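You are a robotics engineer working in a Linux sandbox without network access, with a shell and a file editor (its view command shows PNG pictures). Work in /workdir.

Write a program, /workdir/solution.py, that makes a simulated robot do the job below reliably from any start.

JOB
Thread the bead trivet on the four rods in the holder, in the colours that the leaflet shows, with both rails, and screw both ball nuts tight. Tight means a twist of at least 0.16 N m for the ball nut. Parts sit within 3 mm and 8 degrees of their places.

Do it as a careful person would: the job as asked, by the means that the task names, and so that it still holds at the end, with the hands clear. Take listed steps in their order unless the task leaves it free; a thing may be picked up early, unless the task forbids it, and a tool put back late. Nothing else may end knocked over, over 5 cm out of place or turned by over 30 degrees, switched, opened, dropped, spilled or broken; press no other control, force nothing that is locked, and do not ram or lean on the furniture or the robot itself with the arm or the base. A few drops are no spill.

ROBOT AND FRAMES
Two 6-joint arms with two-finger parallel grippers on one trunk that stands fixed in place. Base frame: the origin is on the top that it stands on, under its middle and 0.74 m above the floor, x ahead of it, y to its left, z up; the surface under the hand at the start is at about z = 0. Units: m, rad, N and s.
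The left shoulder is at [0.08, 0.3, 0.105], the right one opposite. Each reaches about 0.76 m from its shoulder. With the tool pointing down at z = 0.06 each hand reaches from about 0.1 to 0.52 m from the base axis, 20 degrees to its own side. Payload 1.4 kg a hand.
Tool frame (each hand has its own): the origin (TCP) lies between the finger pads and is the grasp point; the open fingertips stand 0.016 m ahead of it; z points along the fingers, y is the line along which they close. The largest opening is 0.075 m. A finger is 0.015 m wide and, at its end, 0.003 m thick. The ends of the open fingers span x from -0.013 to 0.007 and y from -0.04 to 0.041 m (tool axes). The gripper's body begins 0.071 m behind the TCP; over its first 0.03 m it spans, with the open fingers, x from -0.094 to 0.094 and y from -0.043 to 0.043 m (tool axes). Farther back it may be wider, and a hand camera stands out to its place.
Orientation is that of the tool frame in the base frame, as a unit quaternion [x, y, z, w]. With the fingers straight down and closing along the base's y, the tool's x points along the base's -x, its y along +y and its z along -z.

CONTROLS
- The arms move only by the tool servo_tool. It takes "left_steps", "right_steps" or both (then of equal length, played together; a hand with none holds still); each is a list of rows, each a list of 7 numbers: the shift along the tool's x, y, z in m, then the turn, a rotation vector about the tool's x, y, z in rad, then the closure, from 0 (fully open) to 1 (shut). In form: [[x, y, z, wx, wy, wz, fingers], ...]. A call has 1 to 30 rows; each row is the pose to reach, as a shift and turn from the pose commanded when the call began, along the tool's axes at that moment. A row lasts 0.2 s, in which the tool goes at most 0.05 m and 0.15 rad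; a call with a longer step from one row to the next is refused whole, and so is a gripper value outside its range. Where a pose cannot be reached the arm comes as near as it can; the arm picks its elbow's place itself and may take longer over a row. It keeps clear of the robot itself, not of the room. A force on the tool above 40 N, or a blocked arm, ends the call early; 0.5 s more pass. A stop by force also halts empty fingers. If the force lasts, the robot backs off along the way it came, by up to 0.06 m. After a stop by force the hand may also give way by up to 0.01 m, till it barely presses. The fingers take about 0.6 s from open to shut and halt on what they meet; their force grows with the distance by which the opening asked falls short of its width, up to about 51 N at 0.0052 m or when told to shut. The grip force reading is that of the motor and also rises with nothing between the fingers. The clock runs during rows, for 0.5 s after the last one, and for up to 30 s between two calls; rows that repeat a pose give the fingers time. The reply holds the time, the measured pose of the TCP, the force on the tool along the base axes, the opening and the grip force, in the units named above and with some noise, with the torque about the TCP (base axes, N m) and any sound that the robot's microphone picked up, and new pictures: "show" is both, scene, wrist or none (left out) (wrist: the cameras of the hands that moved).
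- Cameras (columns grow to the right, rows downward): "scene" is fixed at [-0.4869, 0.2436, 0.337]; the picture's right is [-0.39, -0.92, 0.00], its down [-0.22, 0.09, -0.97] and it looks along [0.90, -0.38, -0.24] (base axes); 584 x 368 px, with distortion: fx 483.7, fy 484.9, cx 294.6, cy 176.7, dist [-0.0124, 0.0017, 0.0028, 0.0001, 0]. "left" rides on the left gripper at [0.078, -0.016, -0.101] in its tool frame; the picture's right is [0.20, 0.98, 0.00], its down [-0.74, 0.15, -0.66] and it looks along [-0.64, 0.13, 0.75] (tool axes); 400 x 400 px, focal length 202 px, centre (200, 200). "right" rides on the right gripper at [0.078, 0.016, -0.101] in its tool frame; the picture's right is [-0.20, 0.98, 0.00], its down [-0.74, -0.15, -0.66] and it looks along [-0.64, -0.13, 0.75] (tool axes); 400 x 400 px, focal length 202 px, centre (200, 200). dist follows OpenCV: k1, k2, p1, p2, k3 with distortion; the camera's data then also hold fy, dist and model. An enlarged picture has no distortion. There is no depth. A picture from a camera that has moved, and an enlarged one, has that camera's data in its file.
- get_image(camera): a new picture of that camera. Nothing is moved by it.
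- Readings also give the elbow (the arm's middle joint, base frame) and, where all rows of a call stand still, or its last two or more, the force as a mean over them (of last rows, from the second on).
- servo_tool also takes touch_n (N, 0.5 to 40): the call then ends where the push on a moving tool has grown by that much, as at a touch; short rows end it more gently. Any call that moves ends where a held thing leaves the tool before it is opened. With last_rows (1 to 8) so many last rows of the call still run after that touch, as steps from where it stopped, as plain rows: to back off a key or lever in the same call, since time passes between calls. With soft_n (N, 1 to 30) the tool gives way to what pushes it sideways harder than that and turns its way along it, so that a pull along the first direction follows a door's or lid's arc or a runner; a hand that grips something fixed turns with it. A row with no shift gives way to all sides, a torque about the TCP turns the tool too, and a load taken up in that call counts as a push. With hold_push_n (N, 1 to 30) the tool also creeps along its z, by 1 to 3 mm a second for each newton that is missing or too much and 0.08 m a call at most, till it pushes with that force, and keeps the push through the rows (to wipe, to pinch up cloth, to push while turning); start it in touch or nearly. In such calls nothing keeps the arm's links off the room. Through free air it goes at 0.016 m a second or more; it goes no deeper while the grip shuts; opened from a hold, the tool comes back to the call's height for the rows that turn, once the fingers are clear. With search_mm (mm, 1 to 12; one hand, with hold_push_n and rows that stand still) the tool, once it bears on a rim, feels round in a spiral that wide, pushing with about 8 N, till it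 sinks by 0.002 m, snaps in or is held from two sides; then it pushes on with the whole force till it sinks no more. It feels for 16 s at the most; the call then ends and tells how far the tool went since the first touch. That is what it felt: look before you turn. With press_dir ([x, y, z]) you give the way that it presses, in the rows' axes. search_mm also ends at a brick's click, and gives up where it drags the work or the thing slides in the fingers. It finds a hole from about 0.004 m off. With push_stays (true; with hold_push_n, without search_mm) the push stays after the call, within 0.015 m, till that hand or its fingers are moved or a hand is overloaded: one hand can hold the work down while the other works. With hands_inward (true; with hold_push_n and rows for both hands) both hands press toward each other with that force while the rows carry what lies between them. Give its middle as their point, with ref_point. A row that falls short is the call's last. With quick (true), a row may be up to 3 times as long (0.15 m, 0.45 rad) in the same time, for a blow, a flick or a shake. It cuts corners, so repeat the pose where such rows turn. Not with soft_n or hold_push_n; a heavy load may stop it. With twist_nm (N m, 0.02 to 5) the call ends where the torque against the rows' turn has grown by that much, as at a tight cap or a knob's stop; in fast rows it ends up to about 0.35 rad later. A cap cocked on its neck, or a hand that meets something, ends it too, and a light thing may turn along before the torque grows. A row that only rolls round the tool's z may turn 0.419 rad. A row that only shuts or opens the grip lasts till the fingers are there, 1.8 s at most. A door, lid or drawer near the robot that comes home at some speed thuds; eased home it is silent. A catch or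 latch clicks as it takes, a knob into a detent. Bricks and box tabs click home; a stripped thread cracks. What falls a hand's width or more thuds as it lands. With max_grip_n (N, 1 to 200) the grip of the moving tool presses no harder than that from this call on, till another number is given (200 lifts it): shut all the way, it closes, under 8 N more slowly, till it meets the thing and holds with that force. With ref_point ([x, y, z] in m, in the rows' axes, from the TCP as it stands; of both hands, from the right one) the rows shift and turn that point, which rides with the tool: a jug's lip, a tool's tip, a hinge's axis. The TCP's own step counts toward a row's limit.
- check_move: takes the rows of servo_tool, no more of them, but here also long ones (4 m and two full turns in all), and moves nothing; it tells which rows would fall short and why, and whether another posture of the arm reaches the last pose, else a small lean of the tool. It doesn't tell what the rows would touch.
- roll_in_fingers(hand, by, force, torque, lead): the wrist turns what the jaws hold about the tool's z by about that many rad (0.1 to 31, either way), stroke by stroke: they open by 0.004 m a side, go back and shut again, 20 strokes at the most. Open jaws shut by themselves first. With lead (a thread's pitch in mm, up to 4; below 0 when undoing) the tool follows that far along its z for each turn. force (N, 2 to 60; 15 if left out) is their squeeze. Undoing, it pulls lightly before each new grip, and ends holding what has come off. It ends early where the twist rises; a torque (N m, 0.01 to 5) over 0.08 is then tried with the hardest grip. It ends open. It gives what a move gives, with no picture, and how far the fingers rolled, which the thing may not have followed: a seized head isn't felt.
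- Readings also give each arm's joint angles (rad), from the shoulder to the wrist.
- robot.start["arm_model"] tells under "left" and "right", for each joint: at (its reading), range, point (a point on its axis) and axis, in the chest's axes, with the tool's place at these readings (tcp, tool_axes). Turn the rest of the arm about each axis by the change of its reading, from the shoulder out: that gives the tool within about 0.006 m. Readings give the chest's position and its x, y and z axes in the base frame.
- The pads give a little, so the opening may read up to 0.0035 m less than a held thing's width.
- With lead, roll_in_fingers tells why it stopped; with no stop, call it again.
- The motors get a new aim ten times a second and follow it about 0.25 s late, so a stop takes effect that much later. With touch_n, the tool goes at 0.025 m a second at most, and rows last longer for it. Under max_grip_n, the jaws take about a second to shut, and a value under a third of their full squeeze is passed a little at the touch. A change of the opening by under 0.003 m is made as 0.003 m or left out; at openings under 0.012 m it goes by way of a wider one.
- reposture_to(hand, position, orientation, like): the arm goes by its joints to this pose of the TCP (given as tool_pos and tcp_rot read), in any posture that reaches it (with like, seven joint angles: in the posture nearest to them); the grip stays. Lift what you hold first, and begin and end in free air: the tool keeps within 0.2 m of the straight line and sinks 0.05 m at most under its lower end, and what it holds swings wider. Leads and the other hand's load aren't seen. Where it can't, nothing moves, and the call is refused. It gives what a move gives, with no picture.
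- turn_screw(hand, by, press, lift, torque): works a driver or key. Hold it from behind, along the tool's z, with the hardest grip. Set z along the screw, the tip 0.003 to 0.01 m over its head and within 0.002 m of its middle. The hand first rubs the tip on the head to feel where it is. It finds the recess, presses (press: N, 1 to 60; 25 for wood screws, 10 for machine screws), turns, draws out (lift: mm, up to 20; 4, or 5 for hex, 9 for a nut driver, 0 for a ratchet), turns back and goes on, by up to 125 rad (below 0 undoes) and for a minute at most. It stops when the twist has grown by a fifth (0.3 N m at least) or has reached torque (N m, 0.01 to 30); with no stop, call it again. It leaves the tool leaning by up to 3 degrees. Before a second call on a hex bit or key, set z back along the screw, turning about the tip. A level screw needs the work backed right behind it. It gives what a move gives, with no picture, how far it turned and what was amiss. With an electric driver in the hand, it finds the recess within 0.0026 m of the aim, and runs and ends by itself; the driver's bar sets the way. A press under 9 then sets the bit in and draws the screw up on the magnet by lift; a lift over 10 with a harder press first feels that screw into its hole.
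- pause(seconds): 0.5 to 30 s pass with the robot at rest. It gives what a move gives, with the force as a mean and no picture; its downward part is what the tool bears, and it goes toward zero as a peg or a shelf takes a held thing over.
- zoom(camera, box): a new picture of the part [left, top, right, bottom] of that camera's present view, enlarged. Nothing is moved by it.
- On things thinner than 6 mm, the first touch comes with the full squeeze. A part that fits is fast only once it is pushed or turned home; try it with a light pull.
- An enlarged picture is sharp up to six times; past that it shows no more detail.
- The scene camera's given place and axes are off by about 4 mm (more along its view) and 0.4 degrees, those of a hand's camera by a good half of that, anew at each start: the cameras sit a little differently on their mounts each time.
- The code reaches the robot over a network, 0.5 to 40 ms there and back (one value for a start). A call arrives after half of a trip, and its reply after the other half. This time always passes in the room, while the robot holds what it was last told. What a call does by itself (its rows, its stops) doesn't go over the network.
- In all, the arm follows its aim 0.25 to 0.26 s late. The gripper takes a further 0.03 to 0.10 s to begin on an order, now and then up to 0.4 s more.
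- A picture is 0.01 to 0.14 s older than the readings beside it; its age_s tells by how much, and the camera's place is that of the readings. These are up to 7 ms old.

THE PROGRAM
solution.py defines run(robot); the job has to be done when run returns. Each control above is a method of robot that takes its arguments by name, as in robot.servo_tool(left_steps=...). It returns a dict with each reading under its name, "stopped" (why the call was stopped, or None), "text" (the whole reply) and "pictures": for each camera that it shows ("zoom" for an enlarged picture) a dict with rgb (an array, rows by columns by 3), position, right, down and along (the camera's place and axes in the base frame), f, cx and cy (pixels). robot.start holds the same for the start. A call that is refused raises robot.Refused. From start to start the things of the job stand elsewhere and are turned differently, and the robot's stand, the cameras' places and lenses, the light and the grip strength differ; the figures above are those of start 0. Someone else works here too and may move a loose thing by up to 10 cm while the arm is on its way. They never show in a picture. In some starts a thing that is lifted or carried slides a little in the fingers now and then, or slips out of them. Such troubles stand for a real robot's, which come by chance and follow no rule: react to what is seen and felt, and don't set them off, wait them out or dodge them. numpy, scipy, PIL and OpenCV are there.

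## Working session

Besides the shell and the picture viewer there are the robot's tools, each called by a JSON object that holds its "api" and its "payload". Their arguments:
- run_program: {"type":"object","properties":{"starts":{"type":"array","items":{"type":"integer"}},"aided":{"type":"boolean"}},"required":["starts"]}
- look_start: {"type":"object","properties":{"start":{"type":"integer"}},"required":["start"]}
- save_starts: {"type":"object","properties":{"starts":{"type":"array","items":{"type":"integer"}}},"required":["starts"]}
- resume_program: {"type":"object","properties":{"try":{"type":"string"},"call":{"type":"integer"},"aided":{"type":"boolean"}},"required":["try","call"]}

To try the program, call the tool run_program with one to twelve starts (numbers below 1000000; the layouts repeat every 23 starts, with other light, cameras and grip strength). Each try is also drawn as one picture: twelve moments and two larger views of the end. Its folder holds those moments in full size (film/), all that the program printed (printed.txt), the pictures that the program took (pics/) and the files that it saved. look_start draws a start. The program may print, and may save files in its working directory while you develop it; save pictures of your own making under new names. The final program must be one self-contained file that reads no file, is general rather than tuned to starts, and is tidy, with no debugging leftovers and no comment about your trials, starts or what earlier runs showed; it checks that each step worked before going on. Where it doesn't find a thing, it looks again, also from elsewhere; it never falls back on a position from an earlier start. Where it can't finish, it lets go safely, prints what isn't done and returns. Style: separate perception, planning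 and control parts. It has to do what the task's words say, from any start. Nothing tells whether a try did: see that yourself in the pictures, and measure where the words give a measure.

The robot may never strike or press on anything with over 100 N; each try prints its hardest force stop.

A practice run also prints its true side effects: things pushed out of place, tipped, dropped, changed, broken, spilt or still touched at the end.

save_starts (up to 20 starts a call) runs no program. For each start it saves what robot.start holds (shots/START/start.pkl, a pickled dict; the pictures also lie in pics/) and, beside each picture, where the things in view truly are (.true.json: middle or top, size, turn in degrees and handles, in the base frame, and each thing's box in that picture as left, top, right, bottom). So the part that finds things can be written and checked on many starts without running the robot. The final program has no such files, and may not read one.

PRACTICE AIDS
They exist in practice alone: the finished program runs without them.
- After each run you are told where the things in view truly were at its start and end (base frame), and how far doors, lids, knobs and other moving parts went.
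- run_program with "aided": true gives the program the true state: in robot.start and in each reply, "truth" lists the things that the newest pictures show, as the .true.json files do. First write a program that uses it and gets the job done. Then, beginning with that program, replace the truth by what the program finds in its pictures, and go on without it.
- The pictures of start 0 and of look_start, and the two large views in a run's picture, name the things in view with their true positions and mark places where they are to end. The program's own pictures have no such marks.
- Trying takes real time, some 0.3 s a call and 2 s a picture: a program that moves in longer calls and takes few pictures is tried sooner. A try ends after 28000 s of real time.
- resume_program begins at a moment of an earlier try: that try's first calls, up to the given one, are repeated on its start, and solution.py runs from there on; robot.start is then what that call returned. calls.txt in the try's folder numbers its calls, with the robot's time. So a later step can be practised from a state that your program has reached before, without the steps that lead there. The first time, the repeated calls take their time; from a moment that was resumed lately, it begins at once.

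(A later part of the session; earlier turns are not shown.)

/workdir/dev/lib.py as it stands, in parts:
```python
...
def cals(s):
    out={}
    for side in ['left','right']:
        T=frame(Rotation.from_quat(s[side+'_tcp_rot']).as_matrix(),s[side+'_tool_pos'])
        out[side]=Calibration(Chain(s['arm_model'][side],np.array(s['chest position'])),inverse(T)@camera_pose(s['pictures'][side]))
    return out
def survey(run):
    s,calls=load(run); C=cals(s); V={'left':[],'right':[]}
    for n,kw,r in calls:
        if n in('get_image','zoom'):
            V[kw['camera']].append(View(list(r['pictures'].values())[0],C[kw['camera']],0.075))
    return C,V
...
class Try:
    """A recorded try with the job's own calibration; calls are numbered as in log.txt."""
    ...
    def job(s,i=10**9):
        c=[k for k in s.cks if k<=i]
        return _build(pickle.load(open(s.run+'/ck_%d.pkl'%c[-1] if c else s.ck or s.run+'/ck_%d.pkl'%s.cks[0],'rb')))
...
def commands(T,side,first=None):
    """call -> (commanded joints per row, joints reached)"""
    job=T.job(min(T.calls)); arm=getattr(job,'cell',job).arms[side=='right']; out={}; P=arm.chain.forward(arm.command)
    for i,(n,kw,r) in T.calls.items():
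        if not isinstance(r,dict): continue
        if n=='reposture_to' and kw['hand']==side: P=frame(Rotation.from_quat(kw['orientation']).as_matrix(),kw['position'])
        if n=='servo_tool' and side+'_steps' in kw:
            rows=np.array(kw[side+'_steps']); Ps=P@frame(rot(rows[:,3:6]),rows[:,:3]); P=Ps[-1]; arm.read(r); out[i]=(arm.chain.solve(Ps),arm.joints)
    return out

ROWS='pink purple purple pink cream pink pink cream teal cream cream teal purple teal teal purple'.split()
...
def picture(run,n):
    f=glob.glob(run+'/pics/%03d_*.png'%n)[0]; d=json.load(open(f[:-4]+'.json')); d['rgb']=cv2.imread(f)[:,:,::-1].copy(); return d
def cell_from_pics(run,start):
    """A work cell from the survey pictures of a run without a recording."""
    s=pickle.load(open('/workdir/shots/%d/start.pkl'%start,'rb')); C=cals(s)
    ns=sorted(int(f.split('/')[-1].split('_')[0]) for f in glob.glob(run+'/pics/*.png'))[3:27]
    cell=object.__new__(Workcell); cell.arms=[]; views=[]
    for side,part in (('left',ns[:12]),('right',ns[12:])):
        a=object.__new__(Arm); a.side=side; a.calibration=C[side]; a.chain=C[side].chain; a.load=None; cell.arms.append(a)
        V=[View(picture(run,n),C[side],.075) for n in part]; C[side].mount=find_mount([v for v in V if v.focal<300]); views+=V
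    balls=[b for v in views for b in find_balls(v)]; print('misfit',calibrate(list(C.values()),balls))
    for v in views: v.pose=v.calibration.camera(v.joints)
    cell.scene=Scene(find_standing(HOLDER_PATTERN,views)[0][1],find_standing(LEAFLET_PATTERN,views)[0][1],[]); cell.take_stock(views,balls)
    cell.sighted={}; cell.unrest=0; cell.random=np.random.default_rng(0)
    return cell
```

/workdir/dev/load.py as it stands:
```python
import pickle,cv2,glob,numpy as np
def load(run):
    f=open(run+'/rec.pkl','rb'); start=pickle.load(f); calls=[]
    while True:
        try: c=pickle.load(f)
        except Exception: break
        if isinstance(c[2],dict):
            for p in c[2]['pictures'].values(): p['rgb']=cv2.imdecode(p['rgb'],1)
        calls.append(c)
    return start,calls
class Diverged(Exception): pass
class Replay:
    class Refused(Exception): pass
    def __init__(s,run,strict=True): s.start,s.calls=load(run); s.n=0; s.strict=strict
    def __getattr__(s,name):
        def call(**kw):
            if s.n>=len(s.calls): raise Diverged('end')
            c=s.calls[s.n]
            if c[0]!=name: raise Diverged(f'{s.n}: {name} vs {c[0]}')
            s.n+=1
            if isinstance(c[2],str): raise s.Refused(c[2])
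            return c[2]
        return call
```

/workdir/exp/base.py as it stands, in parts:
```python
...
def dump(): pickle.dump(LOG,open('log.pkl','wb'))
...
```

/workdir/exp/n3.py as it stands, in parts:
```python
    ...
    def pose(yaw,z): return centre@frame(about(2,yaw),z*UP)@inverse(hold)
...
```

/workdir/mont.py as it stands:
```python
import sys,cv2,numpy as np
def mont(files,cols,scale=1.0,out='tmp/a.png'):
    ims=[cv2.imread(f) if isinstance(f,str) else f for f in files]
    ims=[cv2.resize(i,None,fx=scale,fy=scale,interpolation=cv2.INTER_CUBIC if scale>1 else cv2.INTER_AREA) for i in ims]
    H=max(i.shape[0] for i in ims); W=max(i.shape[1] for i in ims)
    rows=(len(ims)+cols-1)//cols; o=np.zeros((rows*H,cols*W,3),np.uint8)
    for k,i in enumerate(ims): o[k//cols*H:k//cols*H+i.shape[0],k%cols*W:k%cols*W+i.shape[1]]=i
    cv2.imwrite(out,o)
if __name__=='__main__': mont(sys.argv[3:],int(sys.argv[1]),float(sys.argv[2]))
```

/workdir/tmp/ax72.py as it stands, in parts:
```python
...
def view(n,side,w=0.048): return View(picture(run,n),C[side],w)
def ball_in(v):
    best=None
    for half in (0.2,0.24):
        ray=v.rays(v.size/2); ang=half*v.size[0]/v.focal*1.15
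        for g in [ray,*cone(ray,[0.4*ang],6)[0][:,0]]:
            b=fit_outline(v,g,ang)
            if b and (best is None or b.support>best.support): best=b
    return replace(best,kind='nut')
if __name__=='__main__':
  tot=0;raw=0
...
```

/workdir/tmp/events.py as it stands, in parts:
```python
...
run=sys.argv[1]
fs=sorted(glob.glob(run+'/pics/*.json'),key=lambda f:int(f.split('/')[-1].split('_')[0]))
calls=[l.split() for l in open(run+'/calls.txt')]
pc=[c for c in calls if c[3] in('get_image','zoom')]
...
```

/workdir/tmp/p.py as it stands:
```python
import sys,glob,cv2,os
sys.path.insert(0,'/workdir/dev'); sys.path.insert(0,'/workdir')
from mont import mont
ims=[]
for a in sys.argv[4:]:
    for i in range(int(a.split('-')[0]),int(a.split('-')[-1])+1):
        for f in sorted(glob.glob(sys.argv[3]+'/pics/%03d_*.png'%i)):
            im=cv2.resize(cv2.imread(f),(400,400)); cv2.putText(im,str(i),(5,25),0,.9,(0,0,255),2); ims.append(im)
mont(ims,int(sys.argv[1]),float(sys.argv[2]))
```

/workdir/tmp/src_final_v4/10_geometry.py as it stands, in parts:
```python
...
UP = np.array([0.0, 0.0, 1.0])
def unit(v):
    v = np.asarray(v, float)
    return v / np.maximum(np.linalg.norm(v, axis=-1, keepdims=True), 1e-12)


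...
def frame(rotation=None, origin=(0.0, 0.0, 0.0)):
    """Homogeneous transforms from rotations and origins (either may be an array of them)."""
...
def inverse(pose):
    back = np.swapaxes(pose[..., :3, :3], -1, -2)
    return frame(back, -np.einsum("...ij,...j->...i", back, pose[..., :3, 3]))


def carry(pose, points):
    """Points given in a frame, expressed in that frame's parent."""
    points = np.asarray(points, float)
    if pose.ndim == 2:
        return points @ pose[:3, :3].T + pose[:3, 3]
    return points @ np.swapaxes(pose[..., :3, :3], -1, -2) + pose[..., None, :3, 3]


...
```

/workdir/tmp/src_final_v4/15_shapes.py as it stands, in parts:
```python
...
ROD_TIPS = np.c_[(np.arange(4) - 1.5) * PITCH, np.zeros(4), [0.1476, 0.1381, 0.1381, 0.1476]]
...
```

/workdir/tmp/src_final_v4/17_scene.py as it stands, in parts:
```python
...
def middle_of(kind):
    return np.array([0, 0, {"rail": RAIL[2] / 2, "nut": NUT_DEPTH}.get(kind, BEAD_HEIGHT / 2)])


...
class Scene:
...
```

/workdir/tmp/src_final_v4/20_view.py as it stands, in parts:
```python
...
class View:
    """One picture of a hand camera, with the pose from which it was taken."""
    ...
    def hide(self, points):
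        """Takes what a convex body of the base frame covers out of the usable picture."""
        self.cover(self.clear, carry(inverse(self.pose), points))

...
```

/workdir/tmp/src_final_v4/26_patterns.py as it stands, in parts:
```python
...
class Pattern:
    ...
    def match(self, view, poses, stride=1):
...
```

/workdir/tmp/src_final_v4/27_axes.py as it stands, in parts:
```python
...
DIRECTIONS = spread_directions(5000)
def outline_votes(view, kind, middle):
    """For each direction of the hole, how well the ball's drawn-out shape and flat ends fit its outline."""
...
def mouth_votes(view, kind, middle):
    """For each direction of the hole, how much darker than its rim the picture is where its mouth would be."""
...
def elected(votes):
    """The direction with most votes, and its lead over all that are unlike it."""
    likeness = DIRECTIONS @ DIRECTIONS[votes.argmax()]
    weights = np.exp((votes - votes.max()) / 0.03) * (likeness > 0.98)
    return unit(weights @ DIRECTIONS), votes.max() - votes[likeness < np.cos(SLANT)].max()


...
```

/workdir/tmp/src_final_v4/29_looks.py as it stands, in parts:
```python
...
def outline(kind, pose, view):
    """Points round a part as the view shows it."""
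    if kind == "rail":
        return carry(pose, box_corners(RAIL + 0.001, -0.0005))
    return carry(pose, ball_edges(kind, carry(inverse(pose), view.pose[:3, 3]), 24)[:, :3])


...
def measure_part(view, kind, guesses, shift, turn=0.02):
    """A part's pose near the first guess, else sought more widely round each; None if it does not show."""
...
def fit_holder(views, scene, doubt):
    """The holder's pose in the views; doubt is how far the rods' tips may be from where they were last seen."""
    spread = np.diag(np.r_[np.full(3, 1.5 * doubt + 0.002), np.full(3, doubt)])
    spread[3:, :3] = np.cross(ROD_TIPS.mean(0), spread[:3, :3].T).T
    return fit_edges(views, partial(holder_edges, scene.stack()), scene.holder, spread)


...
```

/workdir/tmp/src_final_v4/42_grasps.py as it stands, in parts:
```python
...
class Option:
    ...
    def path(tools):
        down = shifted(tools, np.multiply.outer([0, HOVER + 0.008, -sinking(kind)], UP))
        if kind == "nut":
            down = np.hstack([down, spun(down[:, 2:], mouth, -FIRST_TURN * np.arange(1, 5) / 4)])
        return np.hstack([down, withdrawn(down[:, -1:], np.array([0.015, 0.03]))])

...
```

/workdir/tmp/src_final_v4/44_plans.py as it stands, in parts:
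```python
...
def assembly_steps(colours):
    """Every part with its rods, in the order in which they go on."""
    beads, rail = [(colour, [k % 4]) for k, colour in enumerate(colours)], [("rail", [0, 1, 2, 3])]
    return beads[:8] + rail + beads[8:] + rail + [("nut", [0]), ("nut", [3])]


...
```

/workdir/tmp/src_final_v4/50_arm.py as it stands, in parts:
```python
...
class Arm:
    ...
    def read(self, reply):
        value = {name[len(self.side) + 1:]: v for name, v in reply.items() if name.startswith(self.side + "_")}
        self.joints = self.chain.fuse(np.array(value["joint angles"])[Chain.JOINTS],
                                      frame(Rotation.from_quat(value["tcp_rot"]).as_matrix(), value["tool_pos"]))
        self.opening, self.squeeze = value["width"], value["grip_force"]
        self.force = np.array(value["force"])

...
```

```bash
cd /workdir && cat > tmp/nutstart.py <<'E'
import sys; sys.path.insert(0,'dev')
from lib import *
np.set_printoptions(precision=1)
def load_run(run):
    start=int(run.split('start')[1]); f='tmp/cell_%d.pkl'%start
    s=pickle.load(open('shots/%d/start.pkl'%start,'rb')); C=cals(s)
    if not os.path.exists(f):
        cell=cell_from_pics(run,start); pickle.dump(({a.side:(a.calibration.values,a.calibration.mount) for a in cell.arms},cell.scene.holder,cell.scene.leaflet),open(f,'wb'))
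    d,H,L=pickle.load(open(f,'rb'))
    for k in C: C[k].values,C[k].mount=d[k]
    fs=sorted(glob.glob(run+'/pics/*.json'),key=lambda f:int(f.split('/')[-1].split('_')[0]))
    calls=[l.split() for l in open(run+'/calls.txt')]
    pc=[c for c in calls if c[3] in('get_image','zoom')]
    m={int(c[0]):f.split('/')[-1][:-5] for c,f in zip(pc,fs[3:])}
    return C,H,L,calls,m
def events(calls,m):
    seq=[c[3] for c in calls]
    pat=['zoom','zoom','servo_tool','zoom','zoom','servo_tool','servo_tool','servo_tool','zoom']
    for i in range(len(seq)-9):
        if seq[i:i+9]==pat:
            side=[v.split('_')[1] for k,v in m.items() if k<i and 'zoom' not in v][-1]
            yield side,[int(m[i+1+k].split('_')[0]) for k in (0,1,3,4,8)]
if __name__=='__main__':
  for run in sys.argv[1:]:
    C,H,L,calls,m=load_run(run)
    scene=Scene(H,L,[]); scene.threaded=assembly_steps(ROWS)[:18]
    for side,ns in events(calls,m):
        out=[]; scene.holder=H; hold=None
        for a,b in (ns[:2],ns[2:4]):
            v,w=(View(picture(run,n),C[side],.025) for n in (a,b))
            tool=v.pose@inverse(C[side].mount)
            guess=frame(None,carry(tool,[-.002,0,.009])-middle_of('nut'))
            p=measure_part(v,'nut',[guess],.003,.03)
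            for x in (v,w): x.hide(outline('nut',p,x))
            fit=fit_holder([v,w],scene,.005 if a==ns[0] else .002); fit=fit_holder([v,w],replace(scene,holder=fit.pose),.002); scene.holder=fit.pose
            o=carry(inverse(fit.pose),carry(p,middle_of('nut')))-middle_of('nut'); rod=0 if o[0]<0 else 3
            look=(inverse(fit.pose)@v.pose)[:3,3]-ROD_TIPS[rod]; f=unit(look*[1,1,0]); o=o-ROD_TIPS[rod]
            out.append('toward-eye %.1f side %.1f up %.1f | in hand %s sup %.2f'%(o@f*1e3,o@np.cross(UP,f)*1e3,o[2]*1e3,carry(inverse(tool),carry(p,middle_of('nut')))*1e3,fit.support))
            ax=(inverse(fit.pose)@tool)[:3,:3]
        print(run[5:],side,rod,ns[0],'tilt %.0f lean %.1f'%(np.degrees(np.arcsin(ax[2,0])),np.degrees(np.arcsin(ax[2,1]))),'\n    ',out[0],'\n    ',out[1],flush=True)
E
(python3 tmp/nutstart.py runs/042_start72 runs/042_start67 runs/042_start74 runs/042_start75 runs/039_start60 runs/039_start63 > tmp/o1.txt 2>&1 &) ; python3 tmp/nutstart.py runs/037_* runs/039_start64 runs/039_start80 > tmp/o2.txt 2>&1; sleep 20; cat tmp/o1.txt tmp/o2.txt | grep -v misfit
```

```text
042_start72 right 0 844 tilt -15 lean -0.6 
     toward-eye -0.0 side -0.3 up 7.1 | in hand [ 0.   0.  12.2] sup 0.81 
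     toward-eye -0.2 side 0.5 up 0.1 | in hand [-0.  -0.1 11.8] sup 0.82
042_start72 right 0 1432 tilt -19 lean 0.1 
     toward-eye 0.5 side -1.0 up 7.5 | in hand [-0.8 -0.   9. ] sup 0.82 
     toward-eye -1.9 side 0.1 up -3.0 | in hand [-0.5 -0.   9. ] sup 0.80
042_start72 right 3 2312 tilt -19 lean 0.4 
     toward-eye 0.0 side -0.8 up 7.1 | in hand [-2.2 -0.  10.1] sup 0.79 
     toward-eye -1.6 side 0.0 up -2.8 | in hand [-1.9  0.   9.9] sup 0.77
042_start67 left 0 1187 tilt -20 lean -0.7 
     toward-eye 1.0 side -0.8 up 6.2 | in hand [-1.5  0.2 10. ] sup 0.78 
     toward-eye -1.3 side -0.0 up -2.4 | in hand [-1.3  0.2  9.8] sup 0.80
042_start67 left 3 1359 tilt -20 lean 0.3 
     toward-eye 1.4 side -0.8 up 6.7 | in hand [-1.8  0.2  7.8] sup 0.62 
     toward-eye 0.0 side -1.1 up -1.4 | in hand [-1.4  0.1  7.4] sup 0.63
042_start74 right 0 866 tilt -19 lean -0.1 
     toward-eye 1.2 side -0.5 up 5.7 | in hand [-1.1 -0.1  8.9] sup 0.79 
     toward-eye -0.7 side 0.1 up -2.9 | in hand [-0.7  0.1  8.4] sup 0.78
042_start74 right 3 1013 tilt -15 lean 0.7 
     toward-eye 0.5 side -1.3 up 7.9 | in hand [-1.9 -0.   9.6] sup 0.77 
     toward-eye -0.5 side 0.5 up -2.6 | in hand [-1.6  0.   9.5] sup 0.76
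042_start75 right 0 915 tilt -14 lean -0.0 
     toward-eye 1.7 side -0.5 up 7.7 | in hand [-1.8 -0.1  9.7] sup 0.84 
     toward-eye -1.0 side -0.0 up -2.5 | in hand [-1.6 -0.1  9.6] sup 0.87
042_start75 left 3 1060 tilt -24 lean 0.0 
     toward-eye 1.2 side 0.0 up 7.6 | in hand [-1.8  0.1  9.4] sup 0.77 
     toward-eye -1.5 side -0.0 up -3.2 | in hand [-1.7  0.1  9.3] sup 0.74
039_start60 right 0 829 tilt -14 lean 0.3 
     toward-eye 1.2 side -1.7 up 8.4 | in hand [-1.5  0.   8.8] sup 0.80 
     toward-eye -1.5 side 0.2 up -2.1 | in hand [-1.2  0.1  8.7] sup 0.82
039_start60 right 3 984 tilt -19 lean -0.3 
     toward-eye 0.8 side -1.1 up 7.2 | in hand [-2.6 -0.   7.5] sup 0.72 
     toward-eye 0.7 side -0.7 up -1.2 | in hand [-2.3  0.1  7.3] sup 0.68
039_start63 right 0 890 tilt -19 lean -0.0 
     toward-eye 0.0 side -1.0 up 7.3 | in hand [-2.4 -0.1  9.4] sup 0.77 
     toward-eye -2.3 side -0.0 up -3.1 | in hand [-1.9  0.1  8.9] sup 0.75
039_start63 right 3 1022 tilt -14 lean 0.6 
     toward-eye 0.2 side -0.8 up 6.5 | in hand [-1.9 -0.1 10.5] sup 0.80 
     toward-eye -1.1 side -0.3 up -3.3 | in hand [-1.9 -0.1 10.5] sup 0.75
037_start46 right 0 929 tilt -17 lean -0.3 
     toward-eye 3.3 side -0.3 up 5.8 | in hand [-2.8 -0.2  7.9] sup 0.83 
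     toward-eye 1.8 side 0.6 up -1.7 | in hand [-2.9 -0.3  8. ] sup 0.57
037_start46 right 3 1142 tilt -19 lean 1.0 
     toward-eye 1.5 side -0.6 up 7.3 | in hand [-3.1 -0.2  9.3] sup 0.54 
     toward-eye -1.9 side 0.0 up -3.3 | in hand [-3.  -0.2  9.5] sup 0.48
037_start54 right 0 970 tilt -20 lean 0.1 
     toward-eye -0.1 side -0.8 up 7.8 | in hand [-2.1  0.1 10.2] sup 0.83 
     toward-eye -0.8 side 0.1 up -3.2 | in hand [-1.8  0.1  9.8] sup 0.84
037_start54 right 3 1112 tilt -19 lean 0.2 
     toward-eye -0.4 side -0.5 up 7.6 | in hand [-2.1  0.1  8.5] sup 0.74 
     toward-eye -1.2 side 0.1 up -2.9 | in hand [-1.7  0.2  8.2] sup 0.75
037_start55 right 0 10036 tilt -21 lean 0.0 
     toward-eye 1.6 side 0.4 up 5.4 | in hand [-1.5 -0.  10.5] sup 0.81 
     toward-eye 0.2 side 1.0 up -0.6 | in hand [-1.3 -0.  10.3] sup 0.80
037_start55 right 3 10202 tilt -15 lean 0.3 
     toward-eye 2.5 side -0.8 up 6.2 | in hand [-2.8 -0.1  7.9] sup 0.76 
     toward-eye -0.6 side 0.4 up -2.9 | in hand [-2.8 -0.1  7.3] sup 0.76
037_start89 right 0 1022 tilt -22 lean -0.3 
     toward-eye 3.0 side -0.2 up 5.8 | in hand [-3.5 -0.1  9.6] sup 0.79 
     toward-eye 1.3 side 0.3 up -0.7 | in hand [-3.5 -0.1  9.6] sup 0.78
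037_start89 right 3 1159 tilt -14 lean 0.3 
     toward-eye 2.4 side -0.6 up 8.1 | in hand [-4.1 -0.   8.4] sup 0.75 
     toward-eye -0.7 side 0.3 up -3.0 | in hand [-4.2  0.   8.4] sup 0.75
039_start64 right 0 873 tilt -14 lean 0.6 
     toward-eye 1.2 side -1.3 up 8.0 | in hand [-2.8 -0.2  9. ] sup 0.85 
     toward-eye -1.5 side 0.7 up -2.7 | in hand [-2.4 -0.1  8.8] sup 0.82
039_start80 left 0 926 tilt -20 lean 0.3 
     toward-eye 0.8 side -0.5 up 7.5 | in hand [-2.1  0.2  9.3] sup 0.81 
     toward-eye -0.5 side -0.2 up -2.5 | in hand [-1.9  0.1  9.1] sup 0.82
039_start80 left 3 1539 tilt -25 lean 0.3 
     toward-eye 1.3 side -0.1 up 6.7 | in hand [-1.8  0.2  9.3] sup 0.73 
     toward-eye -0.6 side -0.1 up -2.7 | in hand [-1.7  0.2  9.2] sup 0.73
```

```bash
cd /workdir && python3 - <<'E'
import glob,re,numpy as np
rows=[];nut=[]
for f in sorted(glob.glob('runs/0[23]*/log.txt')):
    L=open(f).read().split('\n'); kind=None; first=False; prev=None
    for i,l in enumerate(L):
        m=re.match(r'\d+ == (\w+) ',l)
        if m and m[1]!='put': kind=m[1]; held=False; prev=None
        if '  held' in l: held=True
        if 'sunk' in l or ' set ' in l: held=False
        m=re.match(r'(\d+)\s+part sup ([\d.]+) n \d+ moved \[(.*)\]',l)
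        if m and kind and kind not in('rail','screw') and i+1<len(L):
            d=np.array(m[3].split(),float)[:3]
            a=re.match(r'\d+\s+axis ([\d.]+)',L[i+1])
            if held and 'held' not in L[i+1] and not (a and 'held' in L[i+2]):
                if kind=='nut': nut.append((f[5:-8],m[1],round(np.linalg.norm(d),1)))
                elif a: rows.append((np.linalg.norm(d),float(a[1]),f[5:-8],m[1]))
R=np.array([r[:2] for r in rows]); print(len(R),np.percentile(R[:,0],[50,90,99]))
for r in sorted(rows,reverse=True)[:25]: print('%.1f %.1f'%r[:2],*r[2:])
print('by axis'); 
for r in sorted(rows,key=lambda r:-r[1])[:12]: print('%.1f %.1f'%r[:2],*r[2:])
print(len(nut),sorted(nut,key=lambda r:-r[2])[:12])
E
```

```text
748 [0.1       0.5       1.5851662]
7.3 15.5 028_start58 150
4.7 7.6 023_start16 126
3.5 18.2 024_start4 308
3.2 7.8 024_start5 728
2.7 8.1 027_start34 649
2.0 5.6 024_start5 717
1.8 4.8 023_start4 91
1.6 14.3 025_start33 673
1.6 11.8 023_start16 308
1.4 10.8 024_start5 722
1.4 3.1 023_start15 58
1.3 2.8 027_start25 302
1.3 6.8 027_start25 395
1.2 0.8 027_start30 500
1.2 4.9 026_start34 549
1.1 1.9 024_start16 292
1.0 3.6 028_start58 571
1.0 5.4 023_start15 437
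1.0 2.0 027_start40 481
1.0 1.4 023_start4 187
1.0 1.4 024_start4 488
1.0 1.4 024_start16 516
0.9 1.8 024_start3 62
0.9 7.0 027_start25 123
0.9 2.1 025_start39 103
by axis
3.5 18.2 024_start4 308
7.3 15.5 028_start58 150
0.1 15.4 023_start16 335
1.6 14.3 025_start33 673
0.8 14.0 025_start33 159
0.5 11.9 024_start5 556
1.6 11.8 023_start16 308
0.5 11.8 027_start34 731
0.0 11.3 027_start40 570
1.4 10.8 024_start5 722
0.0 10.8 028_start53 528
0.6 8.9 024_start16 701
123 [('028_start48', '816', np.float64(5.4)), ('023_start15', '850', np.float64(1.7)), ('023_start19', '865', np.float64(1.4)), ('028_start48', '822', np.float64(0.9)), ('024_start1', '1004', np.float64(0.7)), ('028_start48', '808', np.float64(0.6)), ('028_start53', '1000', np.float64(0.6)), ('023_start19', '898', np.float64(0.5)), ('024_start1', '856', np.float64(0.5)), ('024_start3', '870', np.float64(0.5)), ('025_start24', '778', np.float64(0.5)), ('025_start24', '911', np.float64(0.5))]
```

```bash
cd /workdir && python3 - <<'E'
import glob,json,sys
run='runs/042_start72'
fs=sorted(glob.glob(run+'/pics/*.json'),key=lambda f:int(f.split('/')[-1].split('_')[0]))
calls=[l.split() for l in open(run+'/calls.txt')]
pc=[c for c in calls if c[3] in('get_image','zoom')]
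m={int(c[0]):f.split('/')[-1][:-5] for c,f in zip(pc,fs[3:])}
s=''
for c in calls[850:1366]:
    n=int(c[0])
    s+= ('['+m[n].replace('_zoom','z').replace('_left','L').replace('_right','R')+']') if n in m else {'servo_tool':'s','reposture_to':'r','check_move':''}[c[3]]
print(s)
E
python3 tmp/p.py 8 0.5 runs/042_start72 1125-1330
```

```text
[905z]s[909R][910z]ss[915L]s[918L]s[921L]s[924L][925z][926z]s[929L][930z][931z]s[935L][936z][937z]ss[942R]s[945R]s[948R]s[951R][952z][953z]s[956R][957z][958z]s[961R][962z][963z]s[967R][968z]s[972R][973z]ss[979R][980z]ss[985L]s[988L]s[991L]s[994L][995z][996z]s[999L][1000z][1001z]s[1004L][1005z][1006z]ss[1011R]s[1014R]s[1017R]s[1020R][1021z][1022z]s[1025R][1026z][1027z]s[1030R][1031z][1032z]s[1037R][1038z]s[1042R][1043z]s[1047R][1048z]srsrrs[1055z]ssss[1060z]s[1064z]sssssss[1075R]ss[1080L]s[1083L]s[1086L]s[1089L][1090z][1091z]s[1094L][1095z][1096z]s[1099L][1100z][1101z]ss[1106R]s[1109R]s[1112R]s[1115R][1116z][1117z]s[1120R][1121z][1122z]s[1125R][1126z][1127z]s[1132R][1133z]s[1137R][1138z]ss[1143R][1144z]s[1148R][1149z]s[1153R][1154z]s[1158R][1159z]ss[1164R][1165z]s[1169R][1170z]s[1174R][1175z]s[1180R][1181z]ss[1186R][1187z]s[1191R][1192z]srs[1196z]ss[1201R][1202z]s[1206R][1207z]ss[1212R][1213z]s[1217R][1218z]s[1222R][1223z]s[1228R][1229z]ss[1234R][1235z]s[1239R][1240z]srs[1244z]ss[1249R][1250z]ss[1255R][1256z]ss[1261R][1262z]s[1267R][1268z]s[1272R][1273z]s[1277R][1278z]ss[1283R][1284z]s[1288R][1289z]s[1293R][1294z]s[1298R][1299z]ss[1304R][1305z]s[1310R][1311z]s[1315R][1316z]s[1320R][1321z]ss[1326R][1327z]s[1331R][1332z]srs[1336z]sssss[1342z]s[1346z]sssss[1354R][1355z]s[1360R][1361z]s[1365R][1366z]srs[1370z]rrsrrs[1377z]sss[1381z]ss[1386z]ssssss[1396L][1397z]ss[1403R][1404z]s[1408R][1409z]srs[1413z]sss[1418z]srrs[1424z][1425z]srsrrs
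```

```bash
cd /workdir && python3 tmp/p.py 8 0.5 runs/042_start72 1042-1075 1132-1256 1331-1346
```

```text
(no output)
```

View /workdir/tmp/a.png

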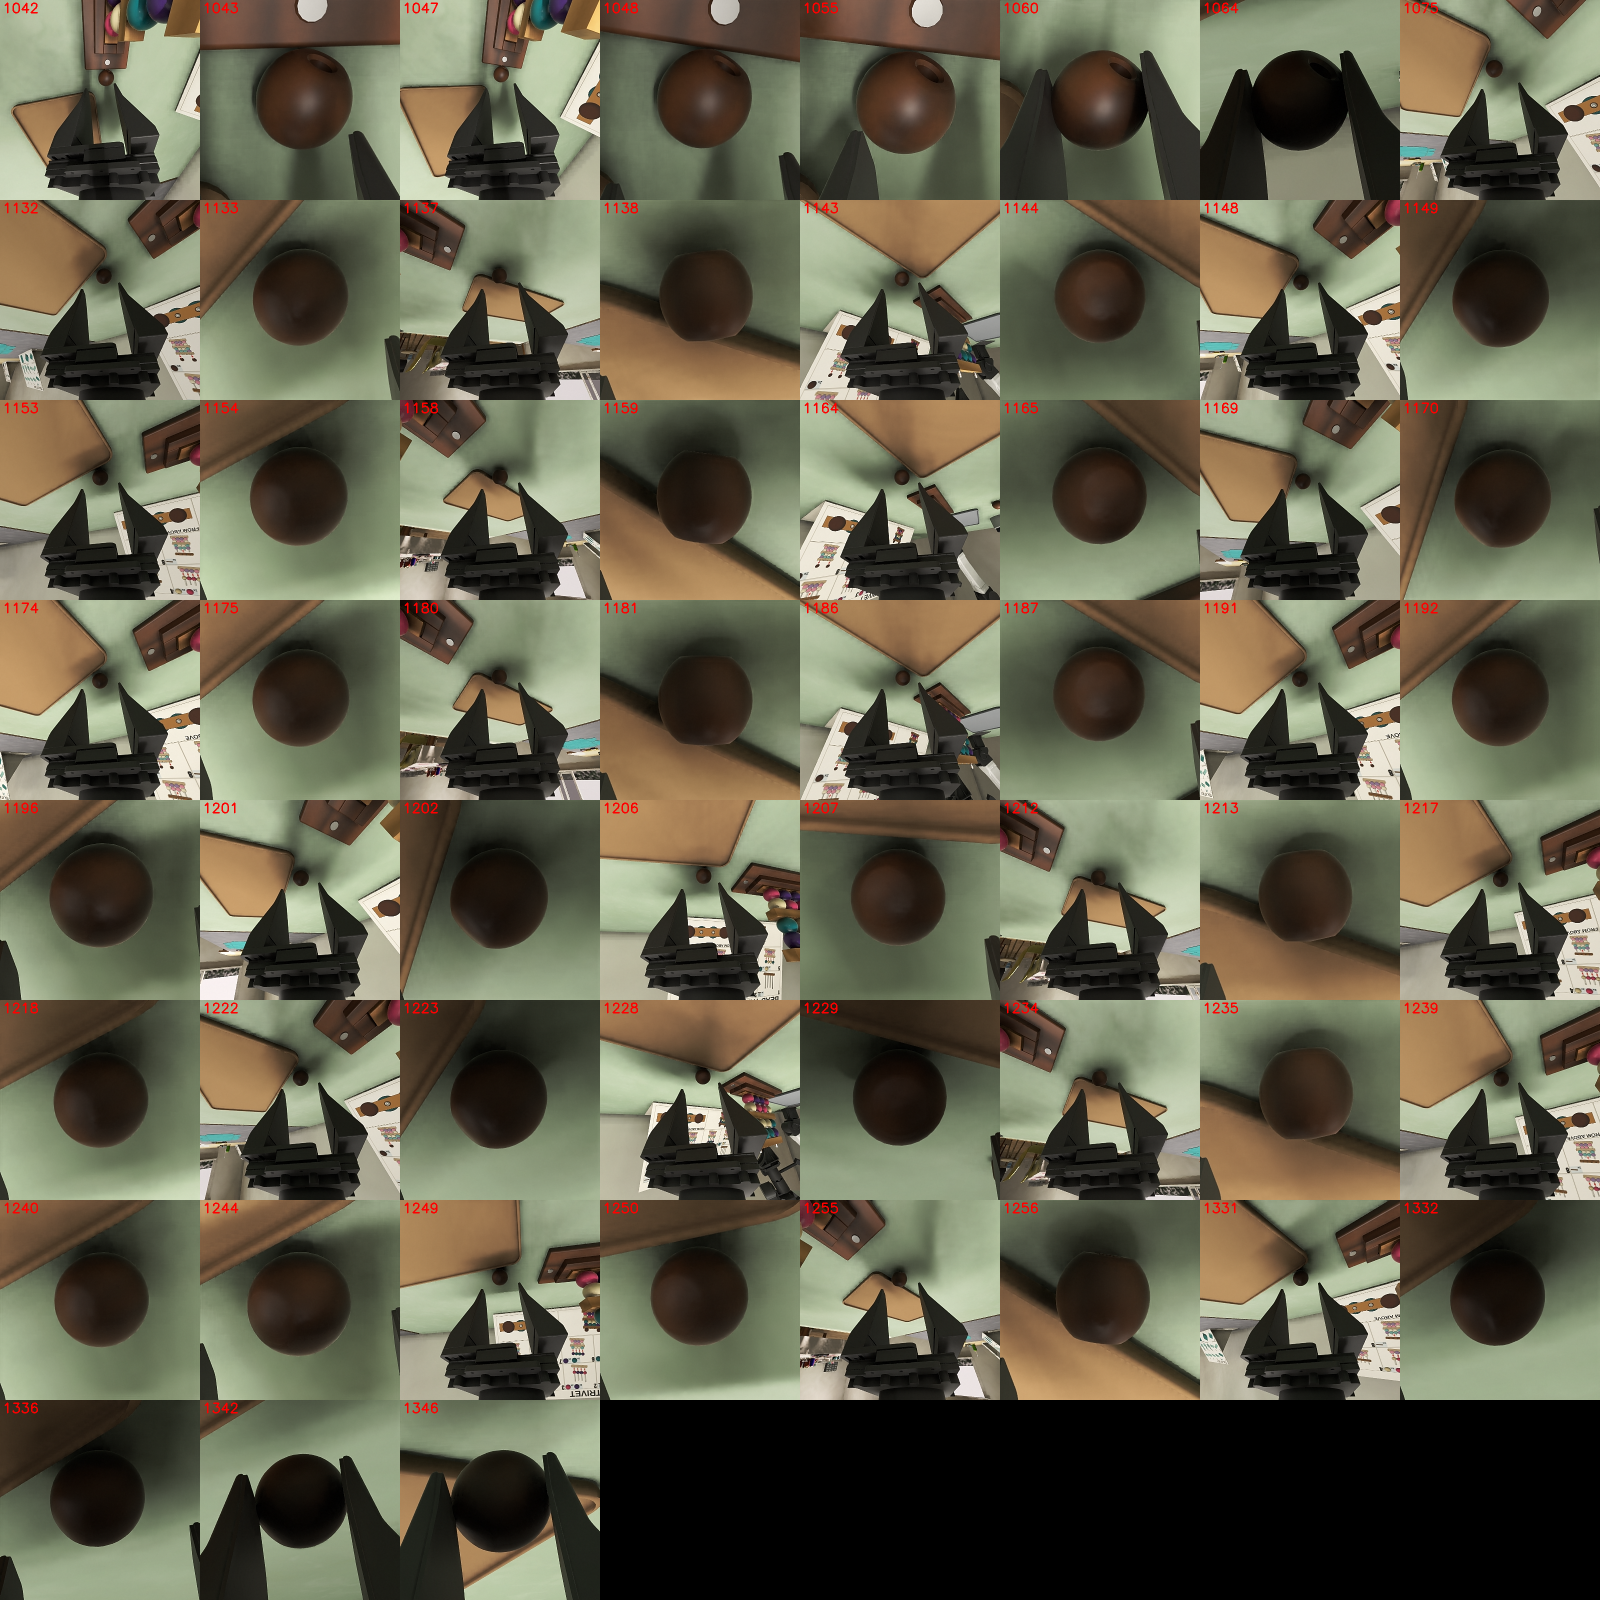

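```bash
cd /workdir && cat > tmp/prior.py <<'E'
import sys; sys.path.insert(0,'tmp')
from ax72 import *
rise=DIRECTIONS[:,2]; rest=(np.abs(rise) > 0.985) | (np.abs(rise + 0.2) < 0.15)
def raw(b):
    m=carry(b.view.pose,b.local); return (outline_votes(b.view,'nut',m)+mouth_votes(b.view,'nut',m)).astype(np.float32)
seqs=[]
for ns in [(910,),(968,973,980),(1038,1043),(1133,1138,1144),(1154,1159,1165),(1175,1181,1187),(1202,1207,1213),(1223,1229,1235),(1250,1256,1262),(1273,1278,1284),(1294,1299,1305),(1316,1321,1327),(1355,1361),(-1397,1404),(1599,),(1688,),(-1718,),(-1805,1812,-1819),(1853,1858,-1865,-1870),(1971,),(2002,2007),(2041,),(2067,2072),(2159,),(2190,),(-2222,2229,2234,-2241),(2271,-2278)]:
    seqs.append(('72:%d'%abs(ns[0]),[raw(ball_in(view(abs(n),'right' if n>0 else 'left'))) for n in ns]))
for r in sorted(glob.glob('runs/041_*')):
    T=Try(r); job=T.job(); cur=[]
    for l in open(r+'/log.txt'):
        if 'inspect' in l: cur.append(int(l.split()[0]))
        elif ('==' in l or '!!' in l) and cur:
            seqs.append((r[14:]+':%d'%cur[0]+' '+l.split()[1],[raw(ball_in(T.view(n,job))) for n in cur])); cur=[]
pickle.dump(seqs,open('tmp/seqs.pkl','wb'))
E
python3 tmp/prior.py; cat > tmp/prior2.py <<'E'
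import sys; sys.path.insert(0,'dev')
from lib import *
rise=DIRECTIONS[:,2]; rest=(np.abs(rise) > 0.985) | (np.abs(rise + 0.2) < 0.15)
def show(v):
    a,l=elected(v); return '%4.0f/%4.0f l%.2f'%(np.degrees(np.arccos(a[2])),np.degrees(np.arctan2(a[1],a[0])),l)
for name,vs in pickle.load(open('tmp/seqs.pkl','rb')):
    s=sum(vs); print('%-12s n%d'%(name,len(vs)),' old',show(s+.2*len(vs)*rest),'  once',show(s+.2*rest),'  .1',show(s+.1*rest),'  raw',show(s), ' up-gap %.2f'%(s.max()-s[rise>.985].max()))
E
python3 tmp/prior2.py
```

```text
72:910       n1  old  105/ -68 l0.50   once  105/ -68 l0.50   .1  105/ -68 l0.40   raw  105/ -68 l0.30  up-gap 0.53
72:968       n3  old   96/ -64 l0.30   once   96/ -64 l0.30   .1   96/ -64 l0.30   raw   96/ -64 l0.23  up-gap 0.30
72:1038      n2  old  106/ -68 l0.56   once  106/ -68 l0.56   .1  106/ -68 l0.56   raw  106/ -68 l0.50  up-gap 0.56
72:1133      n3  old    6/-118 l0.25   once   45/ -95 l0.15   .1   45/ -95 l0.25   raw   45/ -95 l0.30  up-gap 0.35
72:1154      n3  old    8/-132 l0.04   once   45/ -96 l0.29   .1   45/ -96 l0.29   raw   45/ -96 l0.29  up-gap 0.56
72:1175      n3  old    8/-126 l0.20   once   43/ -96 l0.20   .1   43/ -96 l0.24   raw   43/ -96 l0.24  up-gap 0.40
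72:1202      n3  old    7/-118 l0.20   once   42/ -96 l0.15   .1   42/ -96 l0.20   raw   42/ -96 l0.20  up-gap 0.35
72:1223      n3  old    7/-113 l0.12   once   43/ -97 l0.27   .1   43/ -97 l0.27   raw   43/ -97 l0.27  up-gap 0.48
72:1250      n3  old    6/-106 l0.05   once   49/ -93 l0.32   .1   49/ -93 l0.32   raw   49/ -93 l0.32  up-gap 0.55
72:1273      n3  old    6/-114 l0.12   once   46/ -93 l0.28   .1   46/ -93 l0.31   raw   46/ -93 l0.31  up-gap 0.48
72:1294      n3  old    8/-132 l0.03   once   44/-101 l0.32   .1   44/-101 l0.32   raw   44/-101 l0.32  up-gap 0.57
72:1316      n3  old    8/-101 l0.18   once   45/ -99 l0.22   .1   45/ -99 l0.24   raw   45/ -99 l0.24  up-gap 0.42
72:1355      n2  old  104/-112 l0.85   once  104/-112 l0.85   .1  104/-112 l0.85   raw  104/-112 l0.77  up-gap 1.34
72:1397      n2  old    4/  47 l0.26   once    4/  47 l0.26   .1    4/  47 l0.26   raw    5/  46 l0.19  up-gap 0.00
72:1599      n1  old  133/  90 l0.50   once  133/  90 l0.50   .1  133/  90 l0.60   raw  133/  90 l0.65  up-gap 1.02
72:1688      n1  old  132/  80 l0.57   once  132/  80 l0.57   .1  132/  80 l0.57   raw  132/  80 l0.57  up-gap 1.02
72:1718      n1  old   69/  27 l0.47   once   69/  27 l0.47   .1   69/  27 l0.57   raw   69/  27 l0.66  up-gap 0.72
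72:1805      n3  old   97/ -98 l0.93   once   97/ -98 l0.93   .1   97/ -98 l0.93   raw   97/ -98 l0.90  up-gap 0.93
72:1853      n4  old   43/ -23 l0.03   once   43/ -23 l0.46   .1   43/ -23 l0.46   raw   43/ -23 l0.46  up-gap 0.83
72:1971      n1  old  105/  40 l0.81   once  105/  40 l0.81   .1  105/  40 l0.78   raw  105/  40 l0.68  up-gap 0.89
72:2002      n2  old  105/-166 l0.08   once   76/  10 l0.12   .1   76/  10 l0.22   raw   76/  10 l0.32  up-gap 0.86
72:2041      n1  old  178/-167 l0.67   once  178/-167 l0.67   .1  178/-167 l0.67   raw  178/-167 l0.65  up-gap 0.67
72:2067      n2  old  104/ -61 l0.95   once  104/ -61 l0.89   .1  104/ -61 l0.79   raw  104/ -61 l0.69  up-gap 1.26
72:2159      n1  old  129/ 170 l0.42   once  129/ 170 l0.42   .1  129/ 170 l0.52   raw  129/ 170 l0.62  up-gap 0.95
72:2190      n1  old  106/  84 l0.69   once  106/  84 l0.69   .1  106/  84 l0.69   raw  106/  84 l0.67  up-gap 1.13
72:2222      n4  old   69/  92 l0.27   once   69/  92 l0.87   .1   69/  92 l0.97   raw   69/  92 l1.07  up-gap 1.75
72:2271      n2  old    2/   2 l0.35   once    2/   2 l0.35   .1    2/   2 l0.35   raw    2/   3 l0.35  up-gap 0.00
2:129 ==     n4  old   43/ -36 l0.17   once   43/ -36 l0.59   .1   43/ -36 l0.59   raw   43/ -36 l0.59  up-gap 1.07
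2:195 ==     n2  old    5/ -70 l0.56   once    5/ -70 l0.54   .1    5/ -70 l0.44   raw    6/ -70 l0.34  up-gap 0.00
2:281 ==     n2  old    4/  -1 l0.66   once    4/  -1 l0.53   .1    4/  -1 l0.43   raw    4/  -1 l0.33  up-gap 0.00
2:394 ==     n2  old   72/  57 l0.29   once   72/  57 l0.49   .1   72/  57 l0.59   raw   72/  57 l0.69  up-gap 0.81
2:434 ==     n2  old    5/ -11 l0.32   once    5/ -11 l0.32   .1    5/ -11 l0.32   raw    7/ -12 l0.29  up-gap 0.00
55:123 ==    n1  old  108/ -80 l0.06   once  108/ -80 l0.06   .1  109/ -80 l0.06   raw   44/ 126 l0.01  up-gap 0.23
55:144 ==    n2  old  100/ -32 l0.81   once  100/ -32 l0.80   .1  100/ -32 l0.70   raw  100/ -32 l0.60  up-gap 0.81
55:184 ==    n4  old   43/ 174 l0.35   once   43/ 174 l0.61   .1   43/ 174 l0.61   raw   43/ 174 l0.61  up-gap 1.15
55:238 ==    n2  old    5/  -7 l0.49   once    5/  -7 l0.49   .1    5/  -7 l0.41   raw    6/  -7 l0.31  up-gap 0.00
55:326 ==    n1  old  101/  27 l0.70   once  101/  27 l0.70   .1  101/  27 l0.70   raw  101/  27 l0.68  up-gap 0.84
55:409 ==    n3  old    8/ 145 l0.10   once   44/ 125 l0.30   .1   44/ 125 l0.31   raw   44/ 125 l0.31  up-gap 0.50
55:501 ==    n2  old  101/ -45 l0.92   once  101/ -45 l0.92   .1  101/ -45 l0.92   raw  101/ -45 l0.86  up-gap 0.92
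55:538 ==    n1  old  102/ -56 l0.76   once  102/ -56 l0.76   .1  102/ -56 l0.76   raw  102/ -56 l0.69  up-gap 0.76
55:568 ==    n4  old    8/ 140 l0.08   once   44/ 132 l0.43   .1   44/ 132 l0.43   raw   44/ 132 l0.43  up-gap 0.72
55:610 !!    n3  old  109/ -58 l0.05   once   39/ 133 l0.28   .1   39/ 133 l0.38   raw   39/ 133 l0.39  up-gap 0.53
55:685 ==    n3  old    8/ 142 l0.08   once   43/ 129 l0.22   .1   43/ 129 l0.22   raw   43/ 129 l0.22  up-gap 0.43
55:728 !!    n1  old  105/ 158 l0.10   once  105/ 158 l0.10   .1  105/ 158 l0.10   raw  107/ 158 l0.01  up-gap 0.10
55:789 !!    n1  old  103/ 158 l0.12   once  103/ 158 l0.12   .1  103/ 158 l0.05   raw   60/ -39 l0.05  up-gap 0.23
55:850 ==    n3  old  100/ 153 l0.97   once  100/ 153 l0.97   .1  100/ 153 l0.97   raw  100/ 153 l0.96  up-gap 0.97
55:874 ==    n2  old  104/ 154 l1.01   once  104/ 154 l0.81   .1  104/ 154 l0.71   raw  104/ 154 l0.61  up-gap 1.13
55:962 ==    n1  old  133/  55 l0.51   once  133/  55 l0.51   .1  133/  55 l0.61   raw  133/  55 l0.69  up-gap 1.10
55:996 ==    n4  old   67/ -11 l0.26   once   67/ -11 l0.86   .1   67/ -11 l0.93   raw   67/ -11 l0.93  up-gap 1.06
55:1046 ==   n2  old    4/   4 l0.51   once    4/   4 l0.51   .1    4/   4 l0.47   raw    5/   6 l0.37  up-gap 0.00
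64:122 ==    n1  old  133/  50 l0.58   once  133/  50 l0.58   .1  133/  50 l0.63   raw  133/  50 l0.63  up-gap 0.78
64:190 ==    n2  old  132/  48 l0.51   once  132/  48 l0.64   .1  132/  48 l0.64   raw  132/  48 l0.64  up-gap 1.05
64:231 ==    n1  old   70/  81 l0.37   once   70/  81 l0.37   .1   70/  81 l0.47   raw   70/  81 l0.57  up-gap 0.60
64:261 !!    n1  old    4/  86 l0.00   once    4/  86 l0.00   .1    4/  86 l0.00   raw   92/ -88 l0.00  up-gap 0.00
64:323 ==    n2  old    6/   4 l0.49   once    6/   4 l0.45   .1    6/   4 l0.35   raw    8/   2 l0.25  up-gap 0.00
64:414 !!    n1  old  101/-170 l0.00   once  101/-170 l0.00   .1  101/-170 l0.00   raw  127/-167 l0.03  up-gap 0.05
64:481 !!    n3  old    6/   5 l0.21   once   49/  19 l0.19   .1   49/  19 l0.22   raw   49/  19 l0.22  up-gap 0.39
64:564 ==    n4  old   47/  18 l0.24   once   47/  18 l0.53   .1   47/  18 l0.53   raw   47/  18 l0.53  up-gap 1.04
64:612 ==    n2  old    2/   1 l0.45   once    2/   1 l0.43   .1    2/   1 l0.33   raw    2/   4 l0.23  up-gap 0.00
64:801 ==    n2  old  128/ 110 l0.42   once  128/ 110 l0.62   .1  128/ 110 l0.64   raw  128/ 110 l0.64  up-gap 0.82
64:894 ==    n1  old  130/ 107 l0.59   once  130/ 107 l0.59   .1  130/ 107 l0.67   raw  130/ 107 l0.67  up-gap 0.82
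64:925 !!    n1  old  105/  87 l0.07   once  105/  87 l0.07   .1  106/  87 l0.02   raw   41/ -52 l0.03  up-gap 0.29
64:997 ==    n1  old  132/ 106 l0.64   once  132/ 106 l0.64   .1  132/ 106 l0.70   raw  132/ 106 l0.70  up-gap 0.84
64:1073 ==   n1  old  132/ 106 l0.70   once  132/ 106 l0.70   .1  132/ 106 l0.70   raw  132/ 106 l0.70  up-gap 0.90
64:1099 ==   n1  old   67/  87 l0.41   once   67/  87 l0.41   .1   67/  87 l0.51   raw   67/  87 l0.60  up-gap 0.64
64:1129 ==   n2  old    2/ -51 l0.62   once    2/ -51 l0.56   .1    2/ -51 l0.46   raw    3/ -51 l0.36  up-gap 0.00
80:180 ==    n2  old  131/-129 l0.51   once  131/-129 l0.67   .1  131/-129 l0.67   raw  131/-129 l0.67  up-gap 0.99
80:272 ==    n1  old  101/  19 l0.64   once  101/  19 l0.64   .1  101/  19 l0.64   raw  101/  19 l0.64  up-gap 0.64
80:338 ==    n1  old  102/  19 l0.72   once  102/  19 l0.72   .1  102/  19 l0.72   raw  102/  19 l0.69  up-gap 0.80
80:428 ==    n1  old  102/  55 l0.75   once  102/  55 l0.75   .1  102/  55 l0.75   raw  102/  55 l0.69  up-gap 0.75
80:524 ==    n1  old  131/  45 l0.52   once  131/  45 l0.52   .1  131/  45 l0.62   raw  131/  45 l0.63  up-gap 0.76
80:565 ==    n3  old   97/ 112 l0.21   once   72/ -74 l0.19   .1   72/ -74 l0.29   raw   72/ -74 l0.39  up-gap 0.82
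80:610 ==    n1  old  179/ 173 l0.62   once  179/ 173 l0.62   .1  179/ 173 l0.62   raw  179/ 173 l0.62  up-gap 0.64
80:645 ==    n1  old  100/  33 l0.71   once  100/  33 l0.71   .1  100/  33 l0.71   raw  100/  33 l0.68  up-gap 0.71
80:716 ==    n1  old  104/  32 l0.77   once  104/  32 l0.77   .1  104/  32 l0.77   raw  104/  32 l0.67  up-gap 1.03
80:750 ==    n3  old  100/ -96 l0.21   once   63/  88 l0.14   .1   63/  88 l0.17   raw   63/  88 l0.17  up-gap 0.56
80:827 ==    n3  old   98/ -92 l0.25   once   63/  92 l0.15   .1   63/  92 l0.25   raw   63/  92 l0.34  up-gap 0.67
80:902 ==    n3  old   72/  88 l0.47   once   72/  88 l0.87   .1   72/  88 l0.97   raw   72/  88 l0.97  up-gap 1.11
80:950 ==    n2  old    4/  53 l0.48   once    4/  53 l0.40   .1    4/  54 l0.30   raw    6/  60 l0.20  up-gap 0.00
80:1147 ==   n1  old  130/ -43 l0.33   once  130/ -43 l0.33   .1  130/ -43 l0.43   raw  130/ -43 l0.53  up-gap 0.53
80:1179 ==   n1  old  103/  29 l0.67   once  103/  29 l0.67   .1  103/  29 l0.67   raw  103/  29 l0.61  up-gap 0.86
80:1215 ==   n4  old   44/ -10 l0.04   once   44/ -10 l0.49   .1   44/ -10 l0.49   raw   44/ -10 l0.49  up-gap 0.84
80:1268 ==   n2  old    4/ -14 l0.38   once    4/ -14 l0.38   .1    4/ -14 l0.38   raw    5/ -13 l0.32  up-gap 0.00
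80:1358 ==   n1  old  180/-177 l0.63   once  180/-177 l0.63   .1  180/-177 l0.63   raw  180/-177 l0.62  up-gap 0.65
80:1388 ==   n1  old  103/ -95 l0.76   once  103/ -95 l0.76   .1  103/ -95 l0.71   raw  103/ -95 l0.61  up-gap 0.98
80:1478 ==   n1  old  132/ 104 l0.50   once  132/ 104 l0.50   .1  132/ 104 l0.60   raw  132/ 104 l0.66  up-gap 1.00
```

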